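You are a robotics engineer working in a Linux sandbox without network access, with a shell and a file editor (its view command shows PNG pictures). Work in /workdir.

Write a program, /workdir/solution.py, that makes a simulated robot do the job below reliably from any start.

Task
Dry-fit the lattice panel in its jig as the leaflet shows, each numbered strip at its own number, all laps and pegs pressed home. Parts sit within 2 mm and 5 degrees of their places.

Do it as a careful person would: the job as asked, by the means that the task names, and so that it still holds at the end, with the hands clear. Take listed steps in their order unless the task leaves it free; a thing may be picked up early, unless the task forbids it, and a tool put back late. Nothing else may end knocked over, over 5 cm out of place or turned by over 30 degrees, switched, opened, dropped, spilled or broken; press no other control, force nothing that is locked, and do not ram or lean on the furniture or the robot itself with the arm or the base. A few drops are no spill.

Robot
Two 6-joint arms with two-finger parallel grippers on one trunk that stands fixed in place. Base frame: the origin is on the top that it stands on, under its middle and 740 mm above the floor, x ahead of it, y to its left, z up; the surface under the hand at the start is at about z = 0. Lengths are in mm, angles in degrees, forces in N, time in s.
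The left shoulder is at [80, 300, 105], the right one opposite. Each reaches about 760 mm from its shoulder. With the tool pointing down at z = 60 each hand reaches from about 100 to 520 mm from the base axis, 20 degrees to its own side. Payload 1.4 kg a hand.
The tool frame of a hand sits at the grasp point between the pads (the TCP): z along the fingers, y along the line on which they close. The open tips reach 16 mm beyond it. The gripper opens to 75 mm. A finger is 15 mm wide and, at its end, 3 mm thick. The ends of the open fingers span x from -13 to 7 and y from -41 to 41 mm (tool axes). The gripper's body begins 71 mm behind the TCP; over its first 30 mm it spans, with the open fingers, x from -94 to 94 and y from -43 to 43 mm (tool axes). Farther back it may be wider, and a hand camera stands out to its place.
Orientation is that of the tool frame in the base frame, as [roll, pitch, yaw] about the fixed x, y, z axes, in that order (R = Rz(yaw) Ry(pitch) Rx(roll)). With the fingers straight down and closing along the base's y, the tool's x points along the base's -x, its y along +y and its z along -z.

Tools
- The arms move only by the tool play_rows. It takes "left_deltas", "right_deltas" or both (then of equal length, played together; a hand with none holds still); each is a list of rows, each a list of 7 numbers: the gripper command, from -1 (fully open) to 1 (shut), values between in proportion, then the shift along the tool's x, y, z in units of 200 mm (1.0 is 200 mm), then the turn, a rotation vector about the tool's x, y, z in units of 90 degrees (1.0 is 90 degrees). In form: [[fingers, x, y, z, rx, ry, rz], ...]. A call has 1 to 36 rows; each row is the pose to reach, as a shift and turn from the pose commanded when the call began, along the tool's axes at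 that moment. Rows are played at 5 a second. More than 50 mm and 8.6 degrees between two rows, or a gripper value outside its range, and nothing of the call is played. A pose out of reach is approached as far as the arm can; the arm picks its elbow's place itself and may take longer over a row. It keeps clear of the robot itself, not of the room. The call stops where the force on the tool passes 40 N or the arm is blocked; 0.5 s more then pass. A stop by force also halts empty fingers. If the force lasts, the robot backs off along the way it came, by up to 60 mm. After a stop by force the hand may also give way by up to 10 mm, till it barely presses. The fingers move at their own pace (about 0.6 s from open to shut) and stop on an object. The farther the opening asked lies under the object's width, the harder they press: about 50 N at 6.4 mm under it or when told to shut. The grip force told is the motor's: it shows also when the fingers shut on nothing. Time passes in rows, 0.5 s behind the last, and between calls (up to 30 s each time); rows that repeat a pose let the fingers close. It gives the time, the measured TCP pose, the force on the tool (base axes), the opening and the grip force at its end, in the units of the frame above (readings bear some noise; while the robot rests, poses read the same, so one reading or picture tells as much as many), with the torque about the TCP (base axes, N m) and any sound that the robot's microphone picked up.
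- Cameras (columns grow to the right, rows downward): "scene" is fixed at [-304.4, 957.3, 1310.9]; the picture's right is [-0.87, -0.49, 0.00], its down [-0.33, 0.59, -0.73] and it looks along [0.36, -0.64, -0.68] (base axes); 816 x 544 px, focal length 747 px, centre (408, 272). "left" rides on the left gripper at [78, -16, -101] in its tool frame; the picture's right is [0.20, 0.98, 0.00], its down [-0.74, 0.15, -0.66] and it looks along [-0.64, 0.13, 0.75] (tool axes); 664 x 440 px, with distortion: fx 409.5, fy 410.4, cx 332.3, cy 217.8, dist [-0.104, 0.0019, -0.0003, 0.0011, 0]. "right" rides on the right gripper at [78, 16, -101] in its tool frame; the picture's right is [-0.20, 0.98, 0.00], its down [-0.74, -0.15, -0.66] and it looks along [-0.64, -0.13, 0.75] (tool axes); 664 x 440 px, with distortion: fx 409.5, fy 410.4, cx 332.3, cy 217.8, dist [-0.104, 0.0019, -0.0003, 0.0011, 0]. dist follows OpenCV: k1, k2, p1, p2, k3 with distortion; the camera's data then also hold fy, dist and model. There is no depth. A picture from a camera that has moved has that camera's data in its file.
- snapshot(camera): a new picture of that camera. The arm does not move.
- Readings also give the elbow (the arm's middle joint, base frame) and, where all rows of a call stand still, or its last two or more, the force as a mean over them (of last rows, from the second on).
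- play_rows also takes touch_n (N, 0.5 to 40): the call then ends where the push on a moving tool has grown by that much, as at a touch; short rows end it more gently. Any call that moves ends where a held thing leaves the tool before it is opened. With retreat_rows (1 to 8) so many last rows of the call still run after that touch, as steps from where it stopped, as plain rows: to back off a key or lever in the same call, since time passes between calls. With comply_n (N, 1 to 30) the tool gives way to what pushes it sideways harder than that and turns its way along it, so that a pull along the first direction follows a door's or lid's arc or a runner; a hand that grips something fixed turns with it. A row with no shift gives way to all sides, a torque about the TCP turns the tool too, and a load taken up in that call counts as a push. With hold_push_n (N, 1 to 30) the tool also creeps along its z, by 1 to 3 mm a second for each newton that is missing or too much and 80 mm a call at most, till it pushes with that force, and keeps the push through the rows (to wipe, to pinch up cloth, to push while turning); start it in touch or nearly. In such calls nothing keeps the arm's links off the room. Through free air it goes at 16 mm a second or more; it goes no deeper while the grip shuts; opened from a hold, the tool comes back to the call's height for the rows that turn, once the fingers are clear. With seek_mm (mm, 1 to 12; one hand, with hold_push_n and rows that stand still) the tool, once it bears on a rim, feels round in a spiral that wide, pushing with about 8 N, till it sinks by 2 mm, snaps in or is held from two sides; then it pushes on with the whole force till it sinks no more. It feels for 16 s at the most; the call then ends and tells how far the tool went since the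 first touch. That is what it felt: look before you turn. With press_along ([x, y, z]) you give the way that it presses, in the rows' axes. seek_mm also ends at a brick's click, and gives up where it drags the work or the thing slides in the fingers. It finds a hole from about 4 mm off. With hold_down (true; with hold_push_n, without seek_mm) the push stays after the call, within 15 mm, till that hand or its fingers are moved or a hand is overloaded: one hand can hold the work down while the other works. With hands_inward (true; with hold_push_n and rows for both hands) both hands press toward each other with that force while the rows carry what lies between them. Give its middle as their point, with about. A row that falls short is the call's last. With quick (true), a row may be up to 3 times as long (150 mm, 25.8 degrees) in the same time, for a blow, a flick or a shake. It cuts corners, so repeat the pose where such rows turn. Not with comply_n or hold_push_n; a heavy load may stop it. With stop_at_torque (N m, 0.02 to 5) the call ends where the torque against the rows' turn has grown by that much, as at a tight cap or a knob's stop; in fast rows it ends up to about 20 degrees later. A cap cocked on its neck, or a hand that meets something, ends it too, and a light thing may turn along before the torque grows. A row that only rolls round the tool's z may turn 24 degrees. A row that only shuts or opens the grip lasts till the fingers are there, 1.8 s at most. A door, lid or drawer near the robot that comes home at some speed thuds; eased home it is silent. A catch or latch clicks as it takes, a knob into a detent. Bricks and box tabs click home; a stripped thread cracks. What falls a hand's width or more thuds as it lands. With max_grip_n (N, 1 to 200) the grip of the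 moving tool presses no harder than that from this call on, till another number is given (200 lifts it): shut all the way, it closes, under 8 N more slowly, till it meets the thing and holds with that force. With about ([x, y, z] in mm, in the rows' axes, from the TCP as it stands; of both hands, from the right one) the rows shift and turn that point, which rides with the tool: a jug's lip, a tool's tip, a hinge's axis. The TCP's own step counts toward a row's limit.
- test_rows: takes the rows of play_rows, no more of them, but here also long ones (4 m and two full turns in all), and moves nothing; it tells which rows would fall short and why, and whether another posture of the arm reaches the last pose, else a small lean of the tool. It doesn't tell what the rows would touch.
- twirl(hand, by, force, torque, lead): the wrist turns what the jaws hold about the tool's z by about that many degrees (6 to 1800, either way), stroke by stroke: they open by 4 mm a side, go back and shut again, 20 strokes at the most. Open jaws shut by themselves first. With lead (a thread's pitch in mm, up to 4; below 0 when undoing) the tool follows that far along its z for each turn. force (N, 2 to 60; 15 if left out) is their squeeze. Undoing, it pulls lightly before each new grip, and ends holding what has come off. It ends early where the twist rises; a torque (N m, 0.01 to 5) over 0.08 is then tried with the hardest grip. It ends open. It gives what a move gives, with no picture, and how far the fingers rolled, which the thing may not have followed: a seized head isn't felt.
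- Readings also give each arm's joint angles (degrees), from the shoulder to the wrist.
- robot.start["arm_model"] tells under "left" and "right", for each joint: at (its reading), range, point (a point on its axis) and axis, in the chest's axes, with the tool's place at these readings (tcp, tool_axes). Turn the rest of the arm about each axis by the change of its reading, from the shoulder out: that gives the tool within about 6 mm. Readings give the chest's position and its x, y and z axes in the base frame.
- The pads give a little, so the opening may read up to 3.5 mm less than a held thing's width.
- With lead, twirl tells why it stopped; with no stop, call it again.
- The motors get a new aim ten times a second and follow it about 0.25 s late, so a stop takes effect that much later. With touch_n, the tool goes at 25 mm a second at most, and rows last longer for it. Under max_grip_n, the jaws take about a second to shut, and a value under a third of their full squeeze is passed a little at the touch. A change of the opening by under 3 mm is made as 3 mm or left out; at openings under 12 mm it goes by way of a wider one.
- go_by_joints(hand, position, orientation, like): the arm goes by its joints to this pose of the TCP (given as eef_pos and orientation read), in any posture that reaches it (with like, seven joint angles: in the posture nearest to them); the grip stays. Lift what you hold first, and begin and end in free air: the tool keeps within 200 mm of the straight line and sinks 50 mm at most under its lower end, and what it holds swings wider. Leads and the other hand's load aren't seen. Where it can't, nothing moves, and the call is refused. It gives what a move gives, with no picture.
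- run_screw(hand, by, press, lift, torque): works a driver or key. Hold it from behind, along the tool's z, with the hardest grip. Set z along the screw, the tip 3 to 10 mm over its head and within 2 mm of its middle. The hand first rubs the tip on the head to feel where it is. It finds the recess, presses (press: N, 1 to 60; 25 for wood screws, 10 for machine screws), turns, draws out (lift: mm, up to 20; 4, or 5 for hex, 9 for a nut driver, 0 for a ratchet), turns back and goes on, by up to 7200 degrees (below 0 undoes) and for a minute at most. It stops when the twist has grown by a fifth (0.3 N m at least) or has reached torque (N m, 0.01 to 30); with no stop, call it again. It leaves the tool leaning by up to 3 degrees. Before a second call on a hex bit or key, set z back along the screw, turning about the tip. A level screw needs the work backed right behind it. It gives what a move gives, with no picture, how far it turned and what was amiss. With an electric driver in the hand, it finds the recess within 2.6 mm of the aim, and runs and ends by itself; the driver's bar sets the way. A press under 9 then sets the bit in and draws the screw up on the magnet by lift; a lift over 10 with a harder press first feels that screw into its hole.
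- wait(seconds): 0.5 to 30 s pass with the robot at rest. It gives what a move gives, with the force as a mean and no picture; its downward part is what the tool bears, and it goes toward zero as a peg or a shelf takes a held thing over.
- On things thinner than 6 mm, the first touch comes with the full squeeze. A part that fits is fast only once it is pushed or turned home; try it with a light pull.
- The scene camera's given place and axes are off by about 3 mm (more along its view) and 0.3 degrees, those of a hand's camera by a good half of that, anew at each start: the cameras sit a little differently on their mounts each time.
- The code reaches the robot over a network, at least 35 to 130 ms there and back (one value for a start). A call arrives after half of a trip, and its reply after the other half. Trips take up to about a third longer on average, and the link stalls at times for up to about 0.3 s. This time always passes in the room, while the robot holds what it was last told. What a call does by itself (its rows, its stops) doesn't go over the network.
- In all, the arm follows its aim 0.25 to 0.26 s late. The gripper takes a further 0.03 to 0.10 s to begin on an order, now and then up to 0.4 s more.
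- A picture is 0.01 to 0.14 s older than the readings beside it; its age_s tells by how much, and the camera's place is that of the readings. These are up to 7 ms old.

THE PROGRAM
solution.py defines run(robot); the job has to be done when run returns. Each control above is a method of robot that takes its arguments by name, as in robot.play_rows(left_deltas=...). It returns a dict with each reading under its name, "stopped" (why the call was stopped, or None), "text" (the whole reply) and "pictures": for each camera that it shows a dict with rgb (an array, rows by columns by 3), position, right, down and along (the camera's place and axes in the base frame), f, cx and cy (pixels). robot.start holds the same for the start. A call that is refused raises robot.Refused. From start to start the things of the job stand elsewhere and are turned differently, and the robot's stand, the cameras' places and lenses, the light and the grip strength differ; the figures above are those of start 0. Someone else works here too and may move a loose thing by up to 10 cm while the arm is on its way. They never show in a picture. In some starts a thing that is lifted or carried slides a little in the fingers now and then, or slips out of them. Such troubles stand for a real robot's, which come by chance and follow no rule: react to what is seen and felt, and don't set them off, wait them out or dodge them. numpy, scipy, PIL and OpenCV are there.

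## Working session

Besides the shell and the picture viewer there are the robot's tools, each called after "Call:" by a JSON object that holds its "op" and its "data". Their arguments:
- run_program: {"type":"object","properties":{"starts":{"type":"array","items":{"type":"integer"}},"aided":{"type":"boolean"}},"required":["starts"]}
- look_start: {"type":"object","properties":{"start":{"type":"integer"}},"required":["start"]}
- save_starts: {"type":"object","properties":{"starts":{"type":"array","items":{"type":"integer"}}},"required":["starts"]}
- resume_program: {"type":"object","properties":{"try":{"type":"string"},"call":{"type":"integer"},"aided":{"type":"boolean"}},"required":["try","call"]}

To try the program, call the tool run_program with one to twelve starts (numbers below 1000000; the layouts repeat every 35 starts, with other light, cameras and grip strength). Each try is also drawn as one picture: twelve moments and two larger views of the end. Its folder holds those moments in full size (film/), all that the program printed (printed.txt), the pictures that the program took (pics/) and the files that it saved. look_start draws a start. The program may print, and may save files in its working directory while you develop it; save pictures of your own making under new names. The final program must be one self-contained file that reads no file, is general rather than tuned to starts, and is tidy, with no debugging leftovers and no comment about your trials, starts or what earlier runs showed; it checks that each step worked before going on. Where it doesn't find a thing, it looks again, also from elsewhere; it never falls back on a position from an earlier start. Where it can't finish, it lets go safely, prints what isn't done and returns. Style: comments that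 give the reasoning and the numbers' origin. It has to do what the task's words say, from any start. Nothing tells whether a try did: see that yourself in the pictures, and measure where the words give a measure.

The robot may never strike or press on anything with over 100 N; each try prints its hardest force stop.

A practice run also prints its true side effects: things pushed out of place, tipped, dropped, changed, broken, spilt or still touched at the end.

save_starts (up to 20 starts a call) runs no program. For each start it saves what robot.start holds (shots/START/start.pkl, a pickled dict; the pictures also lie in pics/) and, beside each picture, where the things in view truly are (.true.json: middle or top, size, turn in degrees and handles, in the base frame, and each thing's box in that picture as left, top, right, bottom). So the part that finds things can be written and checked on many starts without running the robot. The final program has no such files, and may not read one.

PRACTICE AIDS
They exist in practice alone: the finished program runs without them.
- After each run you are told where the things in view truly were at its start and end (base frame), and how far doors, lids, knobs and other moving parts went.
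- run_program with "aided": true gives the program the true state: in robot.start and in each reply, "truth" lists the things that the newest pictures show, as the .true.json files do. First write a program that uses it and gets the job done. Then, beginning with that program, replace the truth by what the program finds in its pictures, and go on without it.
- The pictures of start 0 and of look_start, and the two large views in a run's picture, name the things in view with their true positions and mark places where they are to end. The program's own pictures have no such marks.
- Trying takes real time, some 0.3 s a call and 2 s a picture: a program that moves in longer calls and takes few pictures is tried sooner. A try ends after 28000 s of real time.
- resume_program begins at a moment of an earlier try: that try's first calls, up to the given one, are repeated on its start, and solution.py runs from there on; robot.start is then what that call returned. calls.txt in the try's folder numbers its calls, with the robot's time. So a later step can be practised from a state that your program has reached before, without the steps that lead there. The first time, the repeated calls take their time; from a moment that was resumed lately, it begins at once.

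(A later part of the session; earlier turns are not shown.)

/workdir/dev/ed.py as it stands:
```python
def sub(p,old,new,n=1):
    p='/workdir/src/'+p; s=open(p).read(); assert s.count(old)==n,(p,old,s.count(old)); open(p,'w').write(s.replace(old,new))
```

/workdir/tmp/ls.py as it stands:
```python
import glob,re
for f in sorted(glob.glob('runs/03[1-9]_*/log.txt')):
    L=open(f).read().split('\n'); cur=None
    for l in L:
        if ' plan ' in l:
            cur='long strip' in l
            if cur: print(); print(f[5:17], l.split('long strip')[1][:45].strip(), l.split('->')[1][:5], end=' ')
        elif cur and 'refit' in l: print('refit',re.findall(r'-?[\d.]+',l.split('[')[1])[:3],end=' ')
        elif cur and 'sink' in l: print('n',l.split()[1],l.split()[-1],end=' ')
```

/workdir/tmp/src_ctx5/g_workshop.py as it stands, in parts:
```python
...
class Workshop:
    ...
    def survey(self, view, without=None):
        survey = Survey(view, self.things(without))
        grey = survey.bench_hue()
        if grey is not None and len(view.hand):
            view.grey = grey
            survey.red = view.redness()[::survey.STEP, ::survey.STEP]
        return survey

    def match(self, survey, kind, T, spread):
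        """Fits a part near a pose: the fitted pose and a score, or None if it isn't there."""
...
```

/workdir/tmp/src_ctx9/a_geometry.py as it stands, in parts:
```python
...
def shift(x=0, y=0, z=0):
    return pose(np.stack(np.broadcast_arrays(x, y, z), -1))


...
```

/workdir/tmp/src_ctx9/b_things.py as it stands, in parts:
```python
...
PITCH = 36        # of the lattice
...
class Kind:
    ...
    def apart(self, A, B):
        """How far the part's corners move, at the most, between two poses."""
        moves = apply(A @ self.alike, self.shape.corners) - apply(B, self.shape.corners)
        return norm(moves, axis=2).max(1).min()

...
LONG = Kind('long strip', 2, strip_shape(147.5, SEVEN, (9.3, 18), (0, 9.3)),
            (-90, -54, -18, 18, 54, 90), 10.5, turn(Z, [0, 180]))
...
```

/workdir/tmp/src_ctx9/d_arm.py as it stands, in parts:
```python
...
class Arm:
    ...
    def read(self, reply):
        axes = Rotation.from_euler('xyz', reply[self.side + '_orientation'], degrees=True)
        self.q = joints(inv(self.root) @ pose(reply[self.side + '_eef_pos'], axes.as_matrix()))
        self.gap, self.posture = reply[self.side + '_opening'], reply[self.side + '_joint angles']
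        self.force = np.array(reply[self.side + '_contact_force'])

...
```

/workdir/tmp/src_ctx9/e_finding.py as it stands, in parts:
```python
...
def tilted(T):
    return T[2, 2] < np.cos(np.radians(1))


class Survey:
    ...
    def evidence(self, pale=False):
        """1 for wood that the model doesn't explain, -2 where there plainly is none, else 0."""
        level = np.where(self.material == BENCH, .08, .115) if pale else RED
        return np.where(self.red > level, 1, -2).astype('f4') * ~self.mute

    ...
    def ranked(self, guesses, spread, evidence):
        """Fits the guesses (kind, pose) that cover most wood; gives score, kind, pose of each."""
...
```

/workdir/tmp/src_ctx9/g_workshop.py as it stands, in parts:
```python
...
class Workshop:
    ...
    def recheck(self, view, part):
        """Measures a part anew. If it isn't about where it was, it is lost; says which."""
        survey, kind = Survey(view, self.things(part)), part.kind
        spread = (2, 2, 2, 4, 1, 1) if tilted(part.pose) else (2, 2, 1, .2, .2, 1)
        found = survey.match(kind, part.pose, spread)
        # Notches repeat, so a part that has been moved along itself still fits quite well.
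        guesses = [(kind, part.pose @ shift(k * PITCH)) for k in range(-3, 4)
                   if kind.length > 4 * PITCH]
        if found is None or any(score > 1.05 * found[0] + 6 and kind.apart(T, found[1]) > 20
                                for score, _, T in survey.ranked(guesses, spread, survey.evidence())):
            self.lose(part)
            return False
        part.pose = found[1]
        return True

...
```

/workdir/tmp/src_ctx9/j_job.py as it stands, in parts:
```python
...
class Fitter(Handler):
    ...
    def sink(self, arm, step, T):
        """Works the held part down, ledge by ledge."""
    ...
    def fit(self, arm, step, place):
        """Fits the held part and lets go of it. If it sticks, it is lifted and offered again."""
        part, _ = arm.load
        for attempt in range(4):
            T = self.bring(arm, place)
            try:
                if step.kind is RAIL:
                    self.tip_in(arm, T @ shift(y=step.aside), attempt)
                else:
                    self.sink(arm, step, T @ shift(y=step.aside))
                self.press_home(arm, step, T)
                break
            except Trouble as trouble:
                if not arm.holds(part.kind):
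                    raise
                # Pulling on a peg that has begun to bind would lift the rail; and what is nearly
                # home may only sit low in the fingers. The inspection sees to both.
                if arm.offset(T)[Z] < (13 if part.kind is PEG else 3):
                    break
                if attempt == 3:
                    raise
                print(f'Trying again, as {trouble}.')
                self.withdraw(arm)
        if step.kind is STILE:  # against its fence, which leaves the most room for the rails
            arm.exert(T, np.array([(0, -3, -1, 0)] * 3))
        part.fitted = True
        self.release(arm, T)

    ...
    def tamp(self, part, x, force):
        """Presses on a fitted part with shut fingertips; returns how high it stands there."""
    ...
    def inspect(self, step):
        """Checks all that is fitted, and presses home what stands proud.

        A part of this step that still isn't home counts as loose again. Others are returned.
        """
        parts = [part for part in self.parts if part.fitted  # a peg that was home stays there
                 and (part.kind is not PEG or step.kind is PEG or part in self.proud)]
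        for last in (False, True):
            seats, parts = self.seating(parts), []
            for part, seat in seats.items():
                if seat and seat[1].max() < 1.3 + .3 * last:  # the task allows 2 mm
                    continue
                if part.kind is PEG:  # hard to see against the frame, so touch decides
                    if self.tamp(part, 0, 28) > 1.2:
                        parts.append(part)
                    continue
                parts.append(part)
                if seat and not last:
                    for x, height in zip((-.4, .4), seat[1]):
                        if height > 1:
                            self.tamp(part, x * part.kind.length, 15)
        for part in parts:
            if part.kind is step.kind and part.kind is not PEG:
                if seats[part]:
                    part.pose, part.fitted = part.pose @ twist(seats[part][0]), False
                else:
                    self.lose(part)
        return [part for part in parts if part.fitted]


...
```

```bash
cd /workdir && grep -n -B22 -A4 "tamped" runs/034_start26/log.txt | cut -c1-260 | head -60; grep -h "seating" runs/034*/log.txt | grep "lo\[" | cut -c1-330
```

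```text
46-    253 plan 4.78 peg right [ -4.6    0.    36.79   0.   140.     0.  ] [  2.5 405.    5.    0.    0.    0. ] -> goal [ -67. -157.   12.    0.    0.    0.]
47-    256 refit [ 0.61  1.72 -0.92 -0.03 -0.05  0.21]
48-    261 gripped [ 1.6  -0.62  0.3   0.09  0.19  0.12] 6.7 [-0.4  1.3  0.1]
49-    263 in hand [0.66 0.12 0.05 0.04 0.06 0.04] 0.8 30 | [0.75 0.1  0.07 0.01 0.42 0.04] 0.85 28
50-    266 in hand [0.01 0.01 0.01 0.02 0.03 0.05] 0.82 30 | [0.06 0.01 0.01 0.01 0.18 0.05] 0.84 29
51-    sink 14 -0.1,-0.6,19.2 v0.5,0.4,15.3 ~-0.2,0.1,15.3 p0.2,-0.4,14.7 ~-1.7,0.5,15.0 p-1.2,-0.1,14.6 ~1.4,0.1,14.1 p1.9,-0.1,6.9 v1.4,2.0,6.6 ~1.7,1.0,6.7 p1.6,-0.1,5.1 ~1.5,0.1,5.1 p1.4,-0.1,0.1 P1.2,-0.2,-1.3
52-ck 292 t 623
53-    293 plan 1.36 peg left [ -1.79   0.    37.71   0.   170.     0.  ] [ 47.5 405.    5.    0.    0.    0. ] -> goal [ 67. 157.  12.   0.   0.   0.]
54-    298 refit [-0.08 -0.06 -0.06 -0.02 -0.   -0.  ]
55-    303 gripped [ 1.19 -0.19  0.75 -0.02 -0.02  0.06] 6.8 [0.1 0.1 0. ]
56-    305 in hand [ 0.19  0.09 -0.02  0.   -0.   -0.  ] 0.41 28 | [ 1.24  0.09 -0.97  0.01  0.91  0.  ] 0.53 23
57-    308 in hand [-2.43  0.11 -0.09  0.    0.05  0.  ] 0.06 28 | [-2.07  0.08 -2.72 -0.01 -3.28  0.  ] 0.06 19
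58-    sink 5 -0.7,0.1,20.2 v0.6,-0.3,13.4 ~0.7,-1.7,13.0 p0.3,-1.7,-0.1 P0.4,-2.0,-2.1
59-ck 320 t 666
60-    321 plan 1.07 peg left [ -1.79   0.    37.71   0.   170.     0.  ] [ 92.5 405.    5.    0.    0.    0. ] -> goal [-67. 157.  12.   0.   0.   0.]
61-    324 refit [ 0.33  0.05 -0.2   0.   -0.    0.02]
62-    329 gripped [ 1.64 -0.02  1.41 -0.02  0.27  0.04] 6.7 [-1.1  0.   0.8]
63-    331 in hand [-0.36  0.09 -0.04  0.01  0.01  0.  ] 0.39 25 | [ 0.71  0.09 -1.38  0.01  0.19  0.  ] 0.49 23
64-    334 in hand [-0.36  0.34 -0.01  0.    0.01 -0.01] 0.03 24 | [-2.13  0.32 -1.64 -0.    1.51 -0.  ] 0.07 26
65-    sink 5 -0.4,0.1,18.7 v0.9,-0.4,13.0 ~1.0,-1.5,12.8 p0.8,-0.7,-1.0 P0.5,-1.0,-1.3
66-ck 346 t 706
67-    390 seating st[-0.  -0.5]0.2 st[-0.4 -0.3]0.3 ra[ 0. -0.]0.4 ra[-0.4 -0.2]0.1 pe[-0.3 -0.3]0.5 pe[0.1 0.1]0.5 pe[0. 0.]4.2 pe[2.5 2.5]0.8
68:    402 tamped peg 0 -3.62
69:    413 tamped peg 0 -4.06
70-    415 seating
71-ck 415 t 887
72-    417 plan 1.36 cross strip left [ -7.1    0.    24.21   0.   170.     0.  ] [-57. 290.   7.   0.   0.  90.] -> goal [  0. 108.  12.   0.   0.   0.]
73-    420 refit [ 0.53  0.09  0.35  0.22 -0.   -0.01]
    725 seating st[-0.3 -0.2]0.3 st[-1.2  0.1]0.5 ra[ 0.1 -0. ]0.4 ra[-0.7 -0.5]0.3 cr[-0.4 -0.3]0.8 cr[-0.7  0.4]0.5 cr[-0.5 -0.4]0.4 cr[ 0.1 -0.2]0.4 cr[-0.8 -1.6]0.7 cr[-0.3 -0.3]0.4 cr[ 0.4 -0.1]0.5 lo[-0.3  0.1]0.3 lo[-0.3 -0. ]0.3
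    713 seating st[-0.2 -0. ]0.5 st[-0.1 -0.4]0.4 ra[-0.6 -1.3]0.4 ra[-0.2  0. ]0.3 cr[-0.2 -0.2]0.4 cr[-0.8  0.1]0.5 cr[-0.1 -0.4]0.4 cr[-0.4 -0.1]0.5 cr[-0.   0.1]0.5 cr[ 0.2 -0.1]0.5 cr[-0.3  0. ]0.4 lo[0.  0.2]0.4 lo[-0.2  0.2]0.4
    701 seating st[-0.1 -1.2]0.4 st[-0.8 -0.2]0.4 ra[-0.1 -0.3]0.3 ra[-0.4  0.1]0.4 cr[-0.6  0.4]0.6 cr[-0.2  0.1]0.4 cr[ 0.1 -0.1]0.6 cr[-0.3 -0. ]0.4 cr[-0.7  0.2]0.7 cr[-0.4  0.6]0.6 cr[-0.   0.1]0.5 lo[-0.6 -0.3]0.5 lo[-0.2  0.3]0.4
    710 seating st[-0.5  0.1]0.3 st[-1.   0.5]0.4 ra[-0.6 -0.4]0.5 ra[-0.3 -0.6]0.6 cr[-0.8 -0.5]0.7 cr[-0.4  0.1]0.6 cr[-0.4 -0. ]0.5 cr[-0.5  0. ]0.6 cr[-0.3 -0.3]0.5 cr[-0.7  0.4]0.5 cr[-1.   0.4]0.5 lo[-0.2  0. ]0.3 lo[-0.1  0.3]0.3
    748 seating st[-0.5 -0.3]0.4 st[0.1 0. ]0.7 ra[ 0.1 -0.3]0.3 ra[-0.2 -0.2]0.3 cr[ 0.1 -0.2]0.3 cr[ 0.3 -0.3]0.3 cr[-0.3 -0.1]0.4 cr[-0.2  0.1]0.3 cr[-0.  -0.1]0.3 cr[ 0.  -0.3]0.3 cr[-0.   0.1]0.3 lo[-0.5  0.1]0.8 lo[-0.7 -0.7]0.6
    818 seating st[-0.2 -0. ]0.3 st[-0.4 -0.1]0.3 ra[-0.  -0.3]0.4 ra[-0.2  0.2]0.3 cr[-0.1 -0.1]0.2 cr[ 0.2 -0.1]0.2 cr[ 0.2 -0.2]0.2 cr[-0.  -0.4]0.3 cr[ 0.2 -0.2]0.3 cr[-0.1 -0. ]0.3 cr[-0.2  0.1]0.3 lo[ 0.3 -0.3]0.3 lo[ 0.1 -0. ]0.2
    755 seating st[ 0.1 -0.1]0.4 st[-0.4 -0.4]0.8 ra[-0.2 -0.2]0.7 ra[-0.5 -0.4]0.5 cr[-0.  -0.2]0.5 cr[ 0.1 -0.4]0.6 cr[-0.  -0.2]0.5 cr[-0.6 -0.1]0.7 cr[-0.6 -0.7]0.6 cr[0.8 0.8]0.7 cr[0.1 0. ]0.4 lo[ 0.4 -0.2]0.5 lo[ 0.1 -0. ]0.5
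    690 seating st[-1.  -0.3]0.5 st[-0.1 -0.3]0.8 ra[-0.7 -0.5]0.4 ra[-0.4 -0.2]0.3 cr[-0.6 -0.4]0.3 cr[-0.1  0. ]0.3 cr[ 0.2 -0. ]0.2 cr[-0.1  0. ]0.3 cr[-0.3 -0.3]0.3 cr[-0.1 -0.1]0.3 cr[ 0.2 -0.1]0.3 lo[-0.2  0.3]0.4 lo[-0.4  0.1]0.4
    726 seating st[-0.4 -0.2]0.3 st[-0.3 -0.2]0.5 ra[-0.2 -0. ]0.2 ra[-0.4 -0.3]0.2 cr[-0.1  0.2]0.3 cr[-0.3  0.1]0.2 cr[-0.1 -0.1]0.3 cr[-0.3  0.3]0.2 cr[-0.1  0. ]0.3 cr[-0.   0.1]0.3 cr[-0.  0.]0.4 lo[-0.3  0.1]0.6 lo[-0.  -0.1]0.4
    766 seating st[-1.2  0.2]0.4 st[-1.  -0.4]0.7 ra[-0.3  0.4]0.3 ra[-0.1 -0.4]0.3 cr[-0.1  0.2]0.2 cr[ 0.2 -0.2]0.2 cr[-0.2  0.3]0.2 cr[ 0.1 -0. ]0.2 cr[-0.3  0.2]0.3 cr[-0.5  0.1]0.6 cr[-0.1  0.2]0.3 lo[-0.1 -0.3]0.4 lo[ 0.2 -0.4]0.4
    707 seating st[-0.6  0.2]0.4 st[-0.5 -0.9]0.5 ra[-0.4 -0.1]0.2 ra[ 0.2 -0.5]0.2 cr[-0.1  0.1]0.2 cr[ 0.1 -0.3]0.2 cr[ 0.  -0.1]0.2 cr[-0. -0.]0.2 cr[ 0.1 -0.3]0.2 cr[-0.2 -0.1]0.2 cr[ 0.1 -0.3]0.2 lo[-0.2  0. ]0.4 lo[-0.1 -0.1]0.4
    836 seating st[-0.5 -0.7]0.4 st[-0.6 -0.4]0.4 ra[-0.  -0.2]0.3 ra[-0.1 -0.6]0.2 cr[-0.1  0.2]0.2 cr[-0.3  0. ]0.3 cr[-0.  0.]0.2 cr[-0.3 -0.5]0.3 cr[-0.1  0. ]0.2 cr[-0.1 -0.1]0.2 cr[-0.2 -0.1]0.2 lo[0.3 0.1]0.6 lo[ 0.2 -0.3]0.5
```

```bash
cd /workdir && cat > tmp/e1.py <<'E'
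exec(open('/workdir/dev/ed.py').read())
sub('g_workshop.py','''        spread = (2, 2, 2, 4, 1, 1) if tilted(part.pose) else (2, 2, 1, .2, .2, 1)
        found = survey.match(kind, part.pose, spread)
        # Notches repeat, so a part that has been moved along itself still fits quite well.
        guesses = [(kind, part.pose @ shift(k * PITCH)) for k in range(-3, 4)
                   if kind.length > 4 * PITCH]
        if found is None or any(score > 1.05 * found[0] + 6 and kind.apart(T, found[1]) > 20
                                for score, _, T in survey.ranked(guesses, spread, survey.evidence())):
''','''        along = .02 if kind is LONG else 2  # from close above, a long strip is the same all along
        spread = (along, 2, 2, 4, 1, 1) if tilted(part.pose) else (along, 2, 1, .2, .2, 1)
        found = survey.match(kind, part.pose, spread)
        # Notches repeat, so a part that has been moved along itself still fits quite well.
        guesses = [(kind, part.pose @ shift(k * PITCH)) for k in range(-3, 4)
                   if kind.length > 4 * PITCH]
        if found is None or any(
                score > 1.05 * found[0] + 6 and kind.apart(T, found[1]) > 20
                for score, _, T in survey.ranked(guesses, spread, survey.evidence())):
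''')
sub('j_job.py','''                else:
                    self.sink(arm, step, T @ shift(y=step.aside))
''','''                else:
                    # How a long strip sits along the fingers can't be seen, so that is felt for.
                    along = (0, 3, -3, 0)[attempt] * (step.kind is LONG)
                    self.sink(arm, step, T @ shift(along, step.aside))
''')
sub('j_job.py','''                    if self.tamp(part, 0, 28) > 1.2:
''','''                    if not -6 < self.tamp(part, 0, 28) < 1.2:  # any lower, the tips slid off it
''')
E
python3 tmp/e1.py; dev/build.sh dev/dbg.py dev/xlib.py dev/x1.py; awk 'length>100{print FILENAME": "FNR": "length}' src/*.py
```

```text
src/d_arm.py: 198: 101
src/d_arm.py: 297: 103
src/f_planning.py: 127: 101
src/j_job.py: 183: 101
src/j_job.py: 188: 112
src/j_job.py: 200: 103
src/j_job.py: 273: 172
src/j_job.py: 284: 101
```

Call:
{"op": "run_program", "data": {"starts": [35,36,37,38,39,40,42,43]}}

```text
start 35: the program ran to its end; ended at 1509 s after 771 calls; force stops 0; side effects: none; picture: runs/035_start35/film.png
truly, at the start (base frame, mm): frame stile middle [369.0, -467.0, 8.0], turned 3.0 degrees; frame rail middle [231.0, -585.0, 8.0], turned 168.0 degrees; frame stile middle [518.0, -535.0, 8.0], turned 0.0 degrees; frame rail middle [445.0, -674.0, 8.0], turned -120.0 degrees; numbered cross strip middle [96.0, 164.0, 9.0], turned 19.0 degrees; numbered cross strip middle [253.0, 105.0, 16.0], turned -90.0 degrees; numbered cross strip middle [294.0, 105.0, 16.0], turned -90.0 degrees; numbered cross strip middle [376.0, 105.0, 16.0], turned -90.0 degrees; numbered cross strip middle [434.0, 194.0, 9.0], turned 174.0 degrees; numbered cross strip middle [458.0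, 105.0, 16.0], turned -90.0 degrees; long notched strip middle [461.0, -185.0, 16.0], turned -90.0 degrees; long notched strip middle [499.0, -185.0, 16.0], turned -90.0 degrees; corner peg middle [267.0, 220.0, 23.0], turned -90.0 degrees; corner peg middle [312.0, 220.0, 23.0], turned -90.0 degrees; corner peg middle [357.0, 220.0, 23.0], turned -90.0 degrees; corner peg middle [402.0, 220.0, 23.0], turned -90.0 degrees
truly, at the end (base frame, mm): frame stile middle [377.0, -185.0, 20.0], turned 90.0 degrees; frame rail middle [310.0, -342.0, 20.0], turned 0.0 degrees; frame stile middle [243.0, -185.0, 20.0], turned -90.0 degrees; frame rail middle [310.0, -28.0, 20.0], turned -180.0 degrees; numbered cross strip middle [310.0, -185.0, 21.0], turned 0.0 degrees; numbered cross strip middle [310.0, -77.0, 21.0], turned 180.0 degrees; numbered cross strip middle [310.0, -257.0, 21.0], turned 180.0 degrees; numbered cross strip middle [310.0, -149.0, 21.0], turned 180.0 degrees; numbered cross strip middle [310.0, -293.0, 21.0], turned 180.0 degrees; numbered cross strip middle [310.0, -113.0, 21.0], turned 180.0 degrees; numbered cross strip middle [310.0, -221.0, 21.0], turned 180.0 degrees; long notched strip middle [328.0, -185.0, 21.0], turned -90.0 degrees; long notched strip middle [292.0, -185.0, 21.0], turned -90.0 degrees; corner peg middle [377.0, -342.0, 30.0], turned -144.0 degrees; corner peg middle [243.0, -342.0, 30.0], turned 149.0 degrees; corner peg middle [377.0, -28.0, 30.0], turned -130.0 degrees
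Setback: the rail is not where it was.
Trying again, as the rail has caught on a stile.
    439 tamped peg 0 -0.82
    450 tamped peg 0 -0.87
END calls 771 pics 107 cpu 100

start 36: the program ran to its end; ended at 1390 s after 721 calls; force stops 0; side effects: none; picture: runs/035_start36/film.png
truly, at the start (base frame, mm): frame stile middle [321.0, -109.0, 8.0], turned -1.0 degrees; frame rail middle [284.0, -330.0, 8.0], turned 71.0 degrees; frame stile middle [358.0, -179.0, 8.0], turned 2.0 degrees; frame rail middle [463.0, -299.0, 8.0], turned 35.0 degrees; numbered cross strip middle [139.0, 462.0, 9.0], turned -165.0 degrees; numbered cross strip middle [253.0, 405.0, 16.0], turned -90.0 degrees; numbered cross strip middle [294.0, 405.0, 16.0], turned -90.0 degrees; numbered cross strip middle [335.0, 405.0, 16.0], turned -90.0 degrees; numbered cross strip middle [376.0, 405.0, 16.0], turned -90.0 degrees; numbered cross strip middle [417.0, 405.0, 16.0], turned -90.0 degrees; numbered cross strip middle [458.0, 405.0, 16.0], turned -90.0 degrees; long notched strip middle [461.0, 115.0, 16.0], turned -90.0 degrees; long notched strip middle [499.0, 115.0, 16.0], turned -90.0 degrees; corner peg middle [267.0, 520.0, 23.0], turned -90.0 degrees; corner peg middle [312.0, 520.0, 23.0], turned -90.0 degrees; corner peg middle [357.0, 520.0, 23.0], turned -90.0 degrees
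truly, at the end (base frame, mm): frame stile middle [243.0, 115.0, 20.0], turned -90.0 degrees; frame rail middle [310.0, -42.0, 20.0], turned 0.0 degrees; frame stile middle [377.0, 115.0, 20.0], turned 90.0 degrees; frame rail middle [311.0, 272.0, 20.0], turned -180.0 degrees; numbered cross strip middle [310.0, 115.0, 21.0], turned -180.0 degrees; numbered cross strip middle [311.0, 223.0, 21.0], turned -180.0 degrees; numbered cross strip middle [310.0, 43.0, 21.0], turned -180.0 degrees; numbered cross strip middle [310.0, 151.0, 21.0], turned -180.0 degrees; numbered cross strip middle [310.0, 7.0, 21.0], turned -180.0 degrees; numbered cross strip middle [310.0, 187.0, 21.0], turned -180.0 degrees; numbered cross strip middle [310.0, 79.0, 21.0], turned -180.0 degrees; long notched strip middle [328.0, 115.0, 21.0], turned -90.0 degrees; long notched strip middle [292.0, 114.0, 21.0], turned -90.0 degrees; corner peg middle [377.0, -42.0, 30.0], turned -178.0 degrees; corner peg middle [243.0, -42.0, 30.0], turned 171.0 degrees; corner peg middle [377.0, 272.0, 30.0], turned -130.0 degrees
    416 tamped peg 0 -1.18
END calls 721 pics 96 cpu 64

start 37: the program ran to its end; ended at 1385 s after 723 calls; force stops 0; side effects: none; picture: runs/035_start37/film.png
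truly, at the start (base frame, mm): frame stile middle [250.0, -419.0, 8.0], turned 1.0 degrees; frame rail middle [316.0, -583.0, 8.0], turned 27.0 degrees; frame stile middle [372.0, -472.0, 8.0], turned 0.0 degrees; frame rail middle [567.0, -577.0, 8.0], turned -131.0 degrees; numbered cross strip middle [128.0, 120.0, 9.0], turned -46.0 degrees; numbered cross strip middle [253.0, 105.0, 16.0], turned -90.0 degrees; numbered cross strip middle [294.0, 105.0, 16.0], turned -90.0 degrees; numbered cross strip middle [335.0, 105.0, 16.0], turned -90.0 degrees; numbered cross strip middle [376.0, 105.0, 16.0], turned -90.0 degrees; numbered cross strip middle [417.0, 105.0, 16.0], turned -90.0 degrees; numbered cross strip middle [458.0, 105.0, 16.0], turned -90.0 degrees; long notched strip middle [461.0, -185.0, 16.0], turned -90.0 degrees; long notched strip middle [499.0, -185.0, 16.0], turned -90.0 degrees; corner peg middle [267.0, 220.0, 23.0], turned -90.0 degrees; corner peg middle [312.0, 220.0, 23.0], turned -90.0 degrees; corner peg middle [357.0, 220.0, 23.0], turned -90.0 degrees
truly, at the end (base frame, mm): frame stile middle [377.0, -185.0, 20.0], turned 90.0 degrees; frame rail middle [310.0, -342.0, 20.0], turned 0.0 degrees; frame stile middle [243.0, -185.0, 20.0], turned -90.0 degrees; frame rail middle [310.0, -28.0, 20.0], turned 180.0 degrees; numbered cross strip middle [310.0, -186.0, 21.0], turned -180.0 degrees; numbered cross strip middle [310.0, -78.0, 21.0], turned -180.0 degrees; numbered cross strip middle [310.0, -258.0, 21.0], turned -180.0 degrees; numbered cross strip middle [310.0, -150.0, 21.0], turned -180.0 degrees; numbered cross strip middle [310.0, -294.0, 21.0], turned -180.0 degrees; numbered cross strip middle [310.0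, -114.0, 21.0], turned 0.0 degrees; numbered cross strip middle [310.0, -222.0, 21.0], turned -180.0 degrees; long notched strip middle [328.0, -185.0, 21.0], turned -90.0 degrees; long notched strip middle [292.0, -186.0, 21.0], turned -90.0 degrees; corner peg middle [242.0, -28.0, 30.0], turned -140.0 degrees; hold-down arm middle [255.0, 488.0, 16.0], turned -90.0 degrees; hold-down arm middle [255.0, 548.0, 16.0], turned -90.0 degrees
    420 tamped peg 0 -0.4
    431 tamped peg 0 -0.41
END calls 723 pics 99 cpu 85

start 38: the program ran to its end; ended at 1423 s after 738 calls; force stops 0; side effects: none; picture: runs/035_start38/film.png
truly, at the start (base frame, mm): frame stile middle [321.0, -219.0, 8.0], turned -5.0 degrees; frame rail middle [352.0, -410.0, 8.0], turned 60.0 degrees; frame stile middle [346.0, -291.0, 8.0], turned -2.0 degrees; frame rail middle [513.0, -419.0, 8.0], turned -45.0 degrees; numbered cross strip middle [147.0, 181.0, 9.0], turned -69.0 degrees; numbered cross strip middle [253.0, 305.0, 16.0], turned -90.0 degrees; numbered cross strip middle [310.0, 222.0, 9.0], turned 6.0 degrees; numbered cross strip middle [335.0, 305.0, 16.0], turned -90.0 degrees; numbered cross strip middle [376.0, 305.0, 16.0], turned -90.0 degrees; numbered cross strip middle [417.0, 305.0, 16.0], turned -90.0 degrees; numbered cross strip middle [458.0, 305.0, 16.0], turned -90.0 degrees; long notched strip middle [461.0, 15.0, 16.0], turned -90.0 degrees; long notched strip middle [499.0, 15.0, 16.0], turned -90.0 degrees; corner peg middle [312.0, 420.0, 23.0], turned -90.0 degrees; corner peg middle [357.0, 420.0, 23.0], turned -90.0 degrees; corner peg middle [402.0, 420.0, 23.0], turned -90.0 degrees
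truly, at the end (base frame, mm): frame stile middle [243.0, 15.0, 20.0], turned -90.0 degrees; frame rail middle [310.0, -142.0, 20.0], turned 0.0 degrees; frame stile middle [377.0, 15.0, 20.0], turned 90.0 degrees; frame rail middle [310.0, 172.0, 20.0], turned -180.0 degrees; numbered cross strip middle [310.0, 14.0, 21.0], turned 0.0 degrees; numbered cross strip middle [310.0, 122.0, 21.0], turned -180.0 degrees; numbered cross strip middle [310.0, -58.0, 21.0], turned 0.0 degrees; numbered cross strip middle [310.0, 50.0, 21.0], turned 0.0 degrees; numbered cross strip middle [310.0, -94.0, 21.0], turned -180.0 degrees; numbered cross strip middle [310.0, 86.0, 21.0], turned 0.0 degrees; numbered cross strip middle [310.0, -22.0, 21.0], turned -180.0 degrees; long notched strip middle [328.0, 15.0, 21.0], turned -90.0 degrees; long notched strip middle [292.0, 14.0, 21.0], turned -90.0 degrees; corner peg middle [243.0, 172.0, 30.0], turned -150.0 degrees; corner peg middle [377.0, 172.0, 30.0], turned -140.0 degrees; corner peg middle [243.0, -142.0, 30.0], turned -179.0 degrees
Trying again, as the rail has caught on a stile.
Trying again, as the rail has caught on a stile.
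    434 tamped peg 0 0.35
    445 tamped peg 0 0.04
END calls 738 pics 100 cpu 73

start 39: the program ran to its end; ended at 1527 s after 776 calls; force stops 0; side effects: none; picture: runs/035_start39/film.png
truly, at the start (base frame, mm): frame stile middle [170.0, -106.0, 8.0], turned -2.0 degrees; frame rail middle [228.0, -333.0, 8.0], turned 129.0 degrees; frame stile middle [298.0, -176.0, 8.0], turned -176.0 degrees; frame rail middle [381.0, -292.0, 8.0], turned 137.0 degrees; numbered cross strip middle [126.0, 455.0, 9.0], turned 129.0 degrees; numbered cross strip middle [253.0, 405.0, 16.0], turned -90.0 degrees; numbered cross strip middle [294.0, 405.0, 16.0], turned -90.0 degrees; numbered cross strip middle [335.0, 405.0, 16.0], turned -90.0 degrees; numbered cross strip middle [376.0, 405.0, 16.0], turned -90.0 degrees; numbered cross strip middle [417.0, 405.0, 16.0], turned -90.0 degrees; numbered cross strip middle [590.0, 442.0, 9.0], turned -89.0 degrees; long notched strip middle [461.0, 115.0, 16.0], turned -90.0 degrees; long notched strip middle [499.0, 115.0, 16.0], turned -90.0 degrees; corner peg middle [267.0, 520.0, 23.0], turned -90.0 degrees; corner peg middle [312.0, 520.0, 23.0], turned -90.0 degrees; corner peg middle [357.0, 520.0, 23.0], turned -90.0 degrees
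truly, at the end (base frame, mm): frame stile middle [377.0, 115.0, 20.0], turned 90.0 degrees; frame rail middle [310.0, 272.0, 20.0], turned -180.0 degrees; frame stile middle [243.0, 115.0, 20.0], turned -90.0 degrees; frame rail middle [310.0, -42.0, 20.0], turned 0.0 degrees; numbered cross strip middle [310.0, 116.0, 21.0], turned 0.0 degrees; numbered cross strip middle [310.0, 224.0, 21.0], turned -180.0 degrees; numbered cross strip middle [310.0, 44.0, 21.0], turned 180.0 degrees; numbered cross strip middle [310.0, 152.0, 21.0], turned -180.0 degrees; numbered cross strip middle [310.0, 8.0, 21.0], turned -180.0 degrees; numbered cross strip middle [310.0, 188.0, 21.0], turned -180.0 degrees; numbered cross strip middle [310.0, 80.0, 21.0], turned 0.0 degrees; long notched strip middle [328.0, 115.0, 21.0], turned -90.0 degrees; long notched strip middle [292.0, 116.0, 21.0], turned -90.0 degrees; corner peg middle [242.0, -42.0, 30.0], turned 171.0 degrees; corner peg middle [377.0, 273.0, 30.0], turned -128.0 degrees; corner peg middle [242.0, 273.0, 30.0], turned -110.0 degrees
Setback: the right arm was stopped: stopped in row 2 (right hand): the held thing left the tool; the commanded pose is now the mea
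    147 DROPPED rail [-186.51 -161.7    32.51   -0.35    0.15  -75.2 ]
Setback: the rail can not be brought there as it is held.
    433 tamped peg 0 -0.12
END calls 776 pics 112 cpu 95

start 40: the program ran to its end; ended at 1402 s after 747 calls; force stops 0; side effects: none; picture: runs/035_start40/film.png
truly, at the start (base frame, mm): frame stile middle [247.0, -68.0, 8.0], turned -4.0 degrees; frame rail middle [263.0, -264.0, 8.0], turned -179.0 degrees; frame stile middle [195.0, -154.0, 8.0], turned 4.0 degrees; frame rail middle [429.0, -311.0, 8.0], turned 126.0 degrees; numbered cross strip middle [-18.0, 485.0, 9.0], turned 52.0 degrees; numbered cross strip middle [203.0, 455.0, 16.0], turned -90.0 degrees; numbered cross strip middle [244.0, 455.0, 16.0], turned -90.0 degrees; numbered cross strip middle [285.0, 455.0, 16.0], turned -90.0 degrees; numbered cross strip middle [315.0, 538.0, 9.0], turned 173.0 degrees; numbered cross strip middle [367.0, 455.0, 16.0], turned -90.0 degrees; numbered cross strip middle [408.0, 455.0, 16.0], turned -90.0 degrees; long notched strip middle [411.0, 165.0, 16.0], turned -90.0 degrees; long notched strip middle [449.0, 165.0, 16.0], turned -90.0 degrees; corner peg middle [217.0, 570.0, 23.0], turned -90.0 degrees; corner peg middle [262.0, 570.0, 23.0], turned -90.0 degrees; corner peg middle [307.0, 570.0, 23.0], turned -90.0 degrees
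truly, at the end (base frame, mm): frame stile middle [327.0, 165.0, 20.0], turned 90.0 degrees; frame rail middle [260.0, 8.0, 20.0], turned 0.0 degrees; frame stile middle [193.0, 165.0, 20.0], turned -90.0 degrees; frame rail middle [260.0, 322.0, 20.0], turned 180.0 degrees; numbered cross strip middle [260.0, 165.0, 21.0], turned 0.0 degrees; numbered cross strip middle [260.0, 273.0, 21.0], turned 180.0 degrees; numbered cross strip middle [260.0, 93.0, 21.0], turned 180.0 degrees; numbered cross strip middle [260.0, 201.0, 21.0], turned 180.0 degrees; numbered cross strip middle [260.0, 57.0, 21.0], turned 180.0 degrees; numbered cross strip middle [260.0, 237.0, 21.0], turned 180.0 degrees; numbered cross strip middle [260.0, 129.0, 21.0], turned 180.0 degrees; long notched strip middle [278.0, 165.0, 21.0], turned -90.0 degrees; long notched strip middle [242.0, 165.0, 21.0], turned -90.0 degrees; corner peg middle [193.0, 322.0, 30.0], turned -90.0 degrees
Setback: the stile can not be brought there as it is held.
    434 tamped peg 0 -1.45
    448 tamped peg 0 -0.12
    461 tamped peg 0 0.56
    474 tamped peg 0 -1.31
END calls 747 pics 106 cpu 97

start 42: the program ran to its end; ended at 1467 s after 722 calls; force stops 0; side effects: none; picture: runs/035_start42/film.png
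truly, at the start (base frame, mm): frame stile middle [360.0, -330.0, 8.0], turned 0.0 degrees; frame rail middle [332.0, -590.0, 8.0], turned 175.0 degrees; frame stile middle [340.0, -384.0, 8.0], turned -1.0 degrees; frame rail middle [343.0, -499.0, 8.0], turned -19.0 degrees; numbered cross strip middle [26.0, 84.0, 9.0], turned -15.0 degrees; numbered cross strip middle [253.0, 205.0, 16.0], turned -90.0 degrees; numbered cross strip middle [294.0, 205.0, 16.0], turned -90.0 degrees; numbered cross strip middle [335.0, 205.0, 16.0], turned -90.0 degrees; numbered cross strip middle [376.0, 205.0, 16.0], turned -90.0 degrees; numbered cross strip middle [417.0, 205.0, 16.0], turned -90.0 degrees; numbered cross strip middle [557.0, 299.0, 9.0], turned -79.0 degrees; long notched strip middle [461.0, -85.0, 16.0], turned -90.0 degrees; long notched strip middle [499.0, -85.0, 16.0], turned -90.0 degrees; corner peg middle [267.0, 320.0, 23.0], turned -90.0 degrees; corner peg middle [312.0, 320.0, 23.0], turned -90.0 degrees; corner peg middle [357.0, 320.0, 23.0], turned -90.0 degrees
truly, at the end (base frame, mm): frame stile middle [243.0, -85.0, 20.0], turned -90.0 degrees; frame rail middle [310.0, 72.0, 20.0], turned 180.0 degrees; frame stile middle [377.0, -85.0, 20.0], turned 90.0 degrees; frame rail middle [310.0, -242.0, 20.0], turned 0.0 degrees; numbered cross strip middle [310.0, -86.0, 21.0], turned 0.0 degrees; numbered cross strip middle [310.0, 22.0, 21.0], turned 0.0 degrees; numbered cross strip middle [310.0, -158.0, 21.0], turned 0.0 degrees; numbered cross strip middle [310.0, -50.0, 21.0], turned 0.0 degrees; numbered cross strip middle [310.0, -194.0, 21.0], turned -180.0 degrees; numbered cross strip middle [310.0, -14.0, 21.0], turned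 0.0 degrees; numbered cross strip middle [310.0, -122.0, 21.0], turned 0.0 degrees; long notched strip middle [328.0, -85.0, 21.0], turned -90.0 degrees; long notched strip middle [292.0, -86.0, 21.0], turned -90.0 degrees; corner peg middle [242.0, 72.0, 30.0], turned -150.0 degrees; corner peg middle [377.0, -243.0, 30.0], turned 110.0 degrees; corner peg middle [243.0, -242.0, 30.0], turned 138.0 degrees
Setback: the stile is not where it was.
Trying again, as the rail has caught on a stile.
    426 tamped peg 0 -1.6
END calls 722 pics 98 cpu 114

start 43: the program ran to its end; ended at 1670 s after 828 calls; force stops 0; side effects: none; picture: runs/035_start43/film.png
truly, at the start (base frame, mm): frame stile middle [438.0, -391.0, 8.0], turned 0.0 degrees; frame rail middle [273.0, -552.0, 8.0], turned 141.0 degrees; frame stile middle [192.0, -451.0, 8.0], turned 0.0 degrees; frame rail middle [524.0, -549.0, 8.0], turned 165.0 degrees; numbered cross strip middle [34.0, 98.0, 9.0], turned 143.0 degrees; numbered cross strip middle [203.0, 155.0, 16.0], turned -90.0 degrees; numbered cross strip middle [244.0, 155.0, 16.0], turned -90.0 degrees; numbered cross strip middle [299.0, 78.0, 9.0], turned -5.0 degrees; numbered cross strip middle [326.0, 155.0, 16.0], turned -90.0 degrees; numbered cross strip middle [367.0, 155.0, 16.0], turned -90.0 degrees; numbered cross strip middle [408.0, 155.0, 16.0], turned -90.0 degrees; long notched strip middle [386.0, -74.0, 9.0], turned 86.0 degrees; long notched strip middle [449.0, -135.0, 16.0], turned -90.0 degrees; corner peg middle [217.0, 270.0, 23.0], turned -90.0 degrees; corner peg middle [262.0, 270.0, 23.0], turned -90.0 degrees; corner peg middle [307.0, 270.0, 23.0], turned -90.0 degrees
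truly, at the end (base frame, mm): frame stile middle [193.0, -135.0, 20.0], turned -90.0 degrees; frame rail middle [260.0, -292.0, 20.0], turned 0.0 degrees; frame stile middle [327.0, -135.0, 20.0], turned 90.0 degrees; frame rail middle [260.0, 22.0, 20.0], turned 180.0 degrees; numbered cross strip middle [260.0, -135.0, 21.0], turned 180.0 degrees; numbered cross strip middle [259.0, -27.0, 21.0], turned 0.0 degrees; numbered cross strip middle [260.0, -207.0, 21.0], turned 180.0 degrees; numbered cross strip middle [260.0, -99.0, 21.0], turned 180.0 degrees; numbered cross strip middle [260.0, -243.0, 21.0], turned 180.0 degrees; numbered cross strip middle [259.0, -63.0, 21.0], turned 0.0 degrees; numbered cross strip middle [260.0, -171.0, 21.0], turned 180.0 degrees; long notched strip middle [242.0, -135.0, 21.0], turned 90.0 degrees; long notched strip middle [278.0, -135.0, 21.0], turned -90.0 degrees; corner peg middle [192.0, 22.0, 30.0], turned 100.0 degrees; corner peg middle [327.0, 22.0, 30.0], turned -130.0 degrees; hold-down arm middle [205.0, 538.0, 16.0], turned -90.0 degrees
    452 tamped peg 0 -1.4
    466 tamped peg 0 -0.48
    478 tamped peg 0 0.14
    492 tamped peg 0 -1.78
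END calls 828 pics 105 cpu 153
```

```bash
cd /workdir && python3 tmp/ls.py | grep 035_; for s in 35 38 42; do echo == $s; grep -A3 "Trying" runs/035_start$s/log.txt | grep sink | cut -c1-200; done; for s in 39 40; do echo == $s; grep -B6 -A12 "can not be brought" runs/035_start$s/log.txt | cut -c1-200; done
```

```text
035_start35/ right [-20.1    0.    24.21   0.   170.  goal refit ['-0.', '0.28', '0.71'] n 7 P-0.4,-0.4,0.1 
035_start35/ right [-20.1    0.    24.21   0.   170.  goal refit ['-0.', '0.32', '0.54'] n 6 P-0.5,0.3,0.4 
035_start36/ left [-20.1    0.    24.21   0.   170.     0  goal refit ['0.', '0.33', '1.09'] n 7 P1.0,0.7,1.2 
035_start36/ left [-21.8    0.    24.42   0.   160.     0  goal refit ['-0.', '0.41', '1.63'] n 8 P0.7,-0.5,1.5 
035_start37/ right [-20.1    0.    24.21   0.   170.  goal refit ['-0.01', '0.11', '0.21'] n 6 P-0.3,-0.1,-0.2 
035_start37/ right [-20.1    0.    24.21   0.   170.  goal refit ['-0.01', '0.01', '0.27'] n 6 P-0.7,0.6,0.2 
035_start38/ right [-21.8    0.    24.42   0.   160.  goal refit ['-0.01', '0.06', '0.2'] n 6 P-1.1,-0.7,-0.3 
035_start38/ left [-23.19   0.    24.11   0.   150.     0  goal refit ['0.01', '0.28', '0.72'] n 6 P-0.8,0.5,0.2 
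035_start39/ left [-20.1    0.    24.21   0.   170.     0  goal refit ['0.', '0.31', '0.79'] n 7 P0.0,0.6,-0.1 
035_start39/ left [-20.1    0.    24.21   0.   170.     0  goal refit ['-0.', '0.32', '1.1'] n 6 P-0.5,0.2,-0.1 
035_start40/ left [ 15.9    0.    24.21   0.   170.     0  goal refit ['0.01', '0.12', '0.02'] n 6 P0.7,0.7,-0.5 
035_start40/ left [-20.1    0.    24.21   0.   170.     0  goal refit ['0.01', '0.04', '-0.14'] n 8 P1.2,-0.0,-0.4 
035_start42/ right [-20.1    0.    24.21   0.   170.  goal refit ['-0.', '0.23', '0.88'] n 7 P0.1,0.7,0.4 
035_start42/ right [-21.8    0.    24.42   0.   160.  goal refit ['-0.', '0.39', '0.77'] n 13 P-2.1,0.4,0.7 
035_start43/ right [-20.1    0.    24.21   0.   170.  goal refit ['0.', '0.14', '0.8'] n 6 P0.5,0.4,0.4 
035_start43/ right [ 15.9    0.    24.21   0.   170.  goal refit ['-0.', '-0.22', '-0.66'] n 7 P0.6,0.2,-0.8 
== 35
    sink 6 -4.2,-1.8,10.8 >-2.6,-1.5,10.6 t2.8,-5.2,6.0 ~1.7,-2.7,5.5 ~1.7,-3.8,5.8 ~2.0,-3.5,5.5
    sink 5 5.9,-2.3,10.5 >-0.7,2.2,9.6 t-0.9,-0.3,6.0 ~0.3,1.1,2.9 P1.4,1.2,0.6
== 38
    sink 6 4.7,-1.0,10.0 >0.8,1.5,7.8 t-0.3,-0.9,7.1 ~0.4,0.2,8.1 ~0.5,-0.7,8.4 ~0.1,0.0,8.3
    sink 4 -7.8,-2.1,10.8 >3.1,0.7,7.3 t3.8,0.6,1.0 P2.3,0.1,0.9
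    sink 6 -3.5,-2.0,11.5 >1.0,1.2,8.2 t1.7,-0.2,6.9 ~1.0,-0.1,7.5 ~0.7,-0.3,7.7 ~-1.5,0.9,7.6
    sink 6 7.5,-0.3,10.6 >-0.7,1.4,7.2 t-1.5,0.2,1.9 P0.2,-0.0,1.2 P0.4,0.3,1.3 P0.2,0.1,1.1
== 42
    sink 6 -3.0,-0.8,11.2 >2.0,0.9,6.1 t3.8,-5.2,7.0 ~1.3,-3.8,6.9 ~1.9,-1.8,6.7 ~3.0,-2.5,6.5
    sink 4 7.8,-0.7,9.2 >0.1,2.1,8.3 t-2.1,1.5,1.8 P0.7,-0.5,0.6
== 39
ck 147 t 356
    147 DROPPED rail [-186.51 -161.7    32.51   -0.35    0.15  -75.2 ]
    156 plan 4.91 rail left [ 35.75   0.    24.     0.   180.     0.  ] [-203.45 -175.29    1.57   -0.26   -0.37  -56.16] -> goal [   0. -157.   12.    0.    0.    0.]
    159 refit [-1.8  -0.31  0.9  -0.05  0.   -0.12]
    164 gripped [ 0.35  0.7   0.27 -0.18  0.14  0.13] 30.8 [ 0.1  1.4 -0.1]
    166 in hand [ 1.44  0.12  0.24  0.   -0.29  0.19] 0.34 75 | [ 1.04  0.02 -1.37 -0.05 -4.9  -0.04] 0.75 74
Setback: the rail can not be brought there as it is held.
ck 166 t 392
    171 in hand [ 0.19 -0.02  0.11 -0.07 -0.56  0.19] 0.71 73 | [ 0.09 -0.01 -0.07 -0.05 -1.11  0.09] 0.7 77
    176 down [-0.73 -0.44  1.12 -0.23  0.17  0.15] [ 0.3 -0.5  3. ]
    179 plan 2.21 rail left [  38.32    0.     24.71 -179.32    0.     15.69] [-208.96   19.      0.      0.      0.     15.15] -> goal [  0. 157.  12.   0.   0. 180.]
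    183 refit [-0.97 -0.5   1.04 -0.08  0.03 -0.26]
    188 gripped [ 0.45  0.34  0.43 -0.09  0.09  0.08] 30.8 [-0.7 -1.4  0.4]
    190 in hand [-0.35 -0.12 -0.12 -0.06 -0.03 -0.31] 0.73 133 | [-0.43 -0.14 -0.24 -0.06  0.01 -0.31] 0.74 133
    194 in hand [ 0.06  0.05 -0.03 -0.04  0.1   0.07] 0.53 106 | [-0.08  0.03 -0.23 -0.04  0.17  0.06] 0.53 104
    sink 4 -4.0,-1.6,11.0 >0.1,0.7,7.1 t2.0,-0.6,3.3 P-0.0,-0.1,-0.0
ck 209 t 465
    211 plan 7.15 rail right [   2.32    0.     24.71 -179.32    0.     15.69] [  71.5  -406.77   -0.01   -0.09    0.36  136.72] -> stop [-172.57 -115.73    0.     -0.     -0.    -90.  ]
    216 refit [ 1.18  1.44  0.16 -0.03  0.07 -0.17]
== 40
    sink 3 -0.2,1.5,6.1 v-0.5,0.4,2.5 P-0.7,2.5,-1.1
ck 107 t 267
    109 plan 4.87 stile left [ 49.75   0.    24.92   0.   160.     0.  ] [ -65.26 -319.11    0.25   -0.1     0.1     4.37] -> goal [-67.   0.  12.   0.   0. -90.]
    114 refit [-0.81 -0.54  0.11 -0.03 -0.24 -0.04]
    120 gripped [ 1.57  1.04  4.48 -0.16 -0.06  0.05] 31.4 [-1.1 -1.2  0.8]
    122 in hand [ 1.3   0.   -0.19 -0.04 -0.02  0.08] 0.69 93 | [ 1.38  0.02 -0.26 -0.01 -0.03  0.08] 0.69 93
Setback: the stile can not be brought there as it is held.
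ck 122 t 297
    128 in hand [ 0.    0.    0.02 -0.01 -0.04 -0.01] 0.74 85 | [-0.    0.    0.03 -0.01 -0.04 -0.01] 0.74 85
    133 down [-0.37 -0.1  -0.22  0.05 -0.02  0.1 ] [0.4 0.7 0.7]
    136 plan 1.53 stile left [-20.32   0.    24.71   0.   170.     0.  ] [-150.03 -225.9     0.     -0.      0.    -74.9 ] -> goal [-67.   0.  12.   0.   0. -90.]
    139 refit [-1.36  0.34  0.72 -0.02 -0.21  0.06]
    144 gripped [ 0.81 -0.08  0.09  0.07  0.05  0.07] 31.2 [-0.8  1.5  0.7]
    146 in hand [-0.02 -0.03 -0.07 -0.06  0.08  0.42] 0.79 106 | [ 0.   -0.02 -0.1  -0.05  0.08  0.42] 0.8 106
    149 in hand [ 0.18 -0.15 -0.12 -0.05  0.07  0.  ] 0.58 112 | [ 0.44 -0.06 -0.41 -0.02  0.   -0.02] 0.58 112
    sink 3 -0.2,-0.1,8.9 v0.2,0.6,2.8 P-0.6,0.5,-0.3
ck 159 t 356
    178 seating st[0.1 0.4]0.3 st[-0.  -0.1]0.3
    178 seating
```

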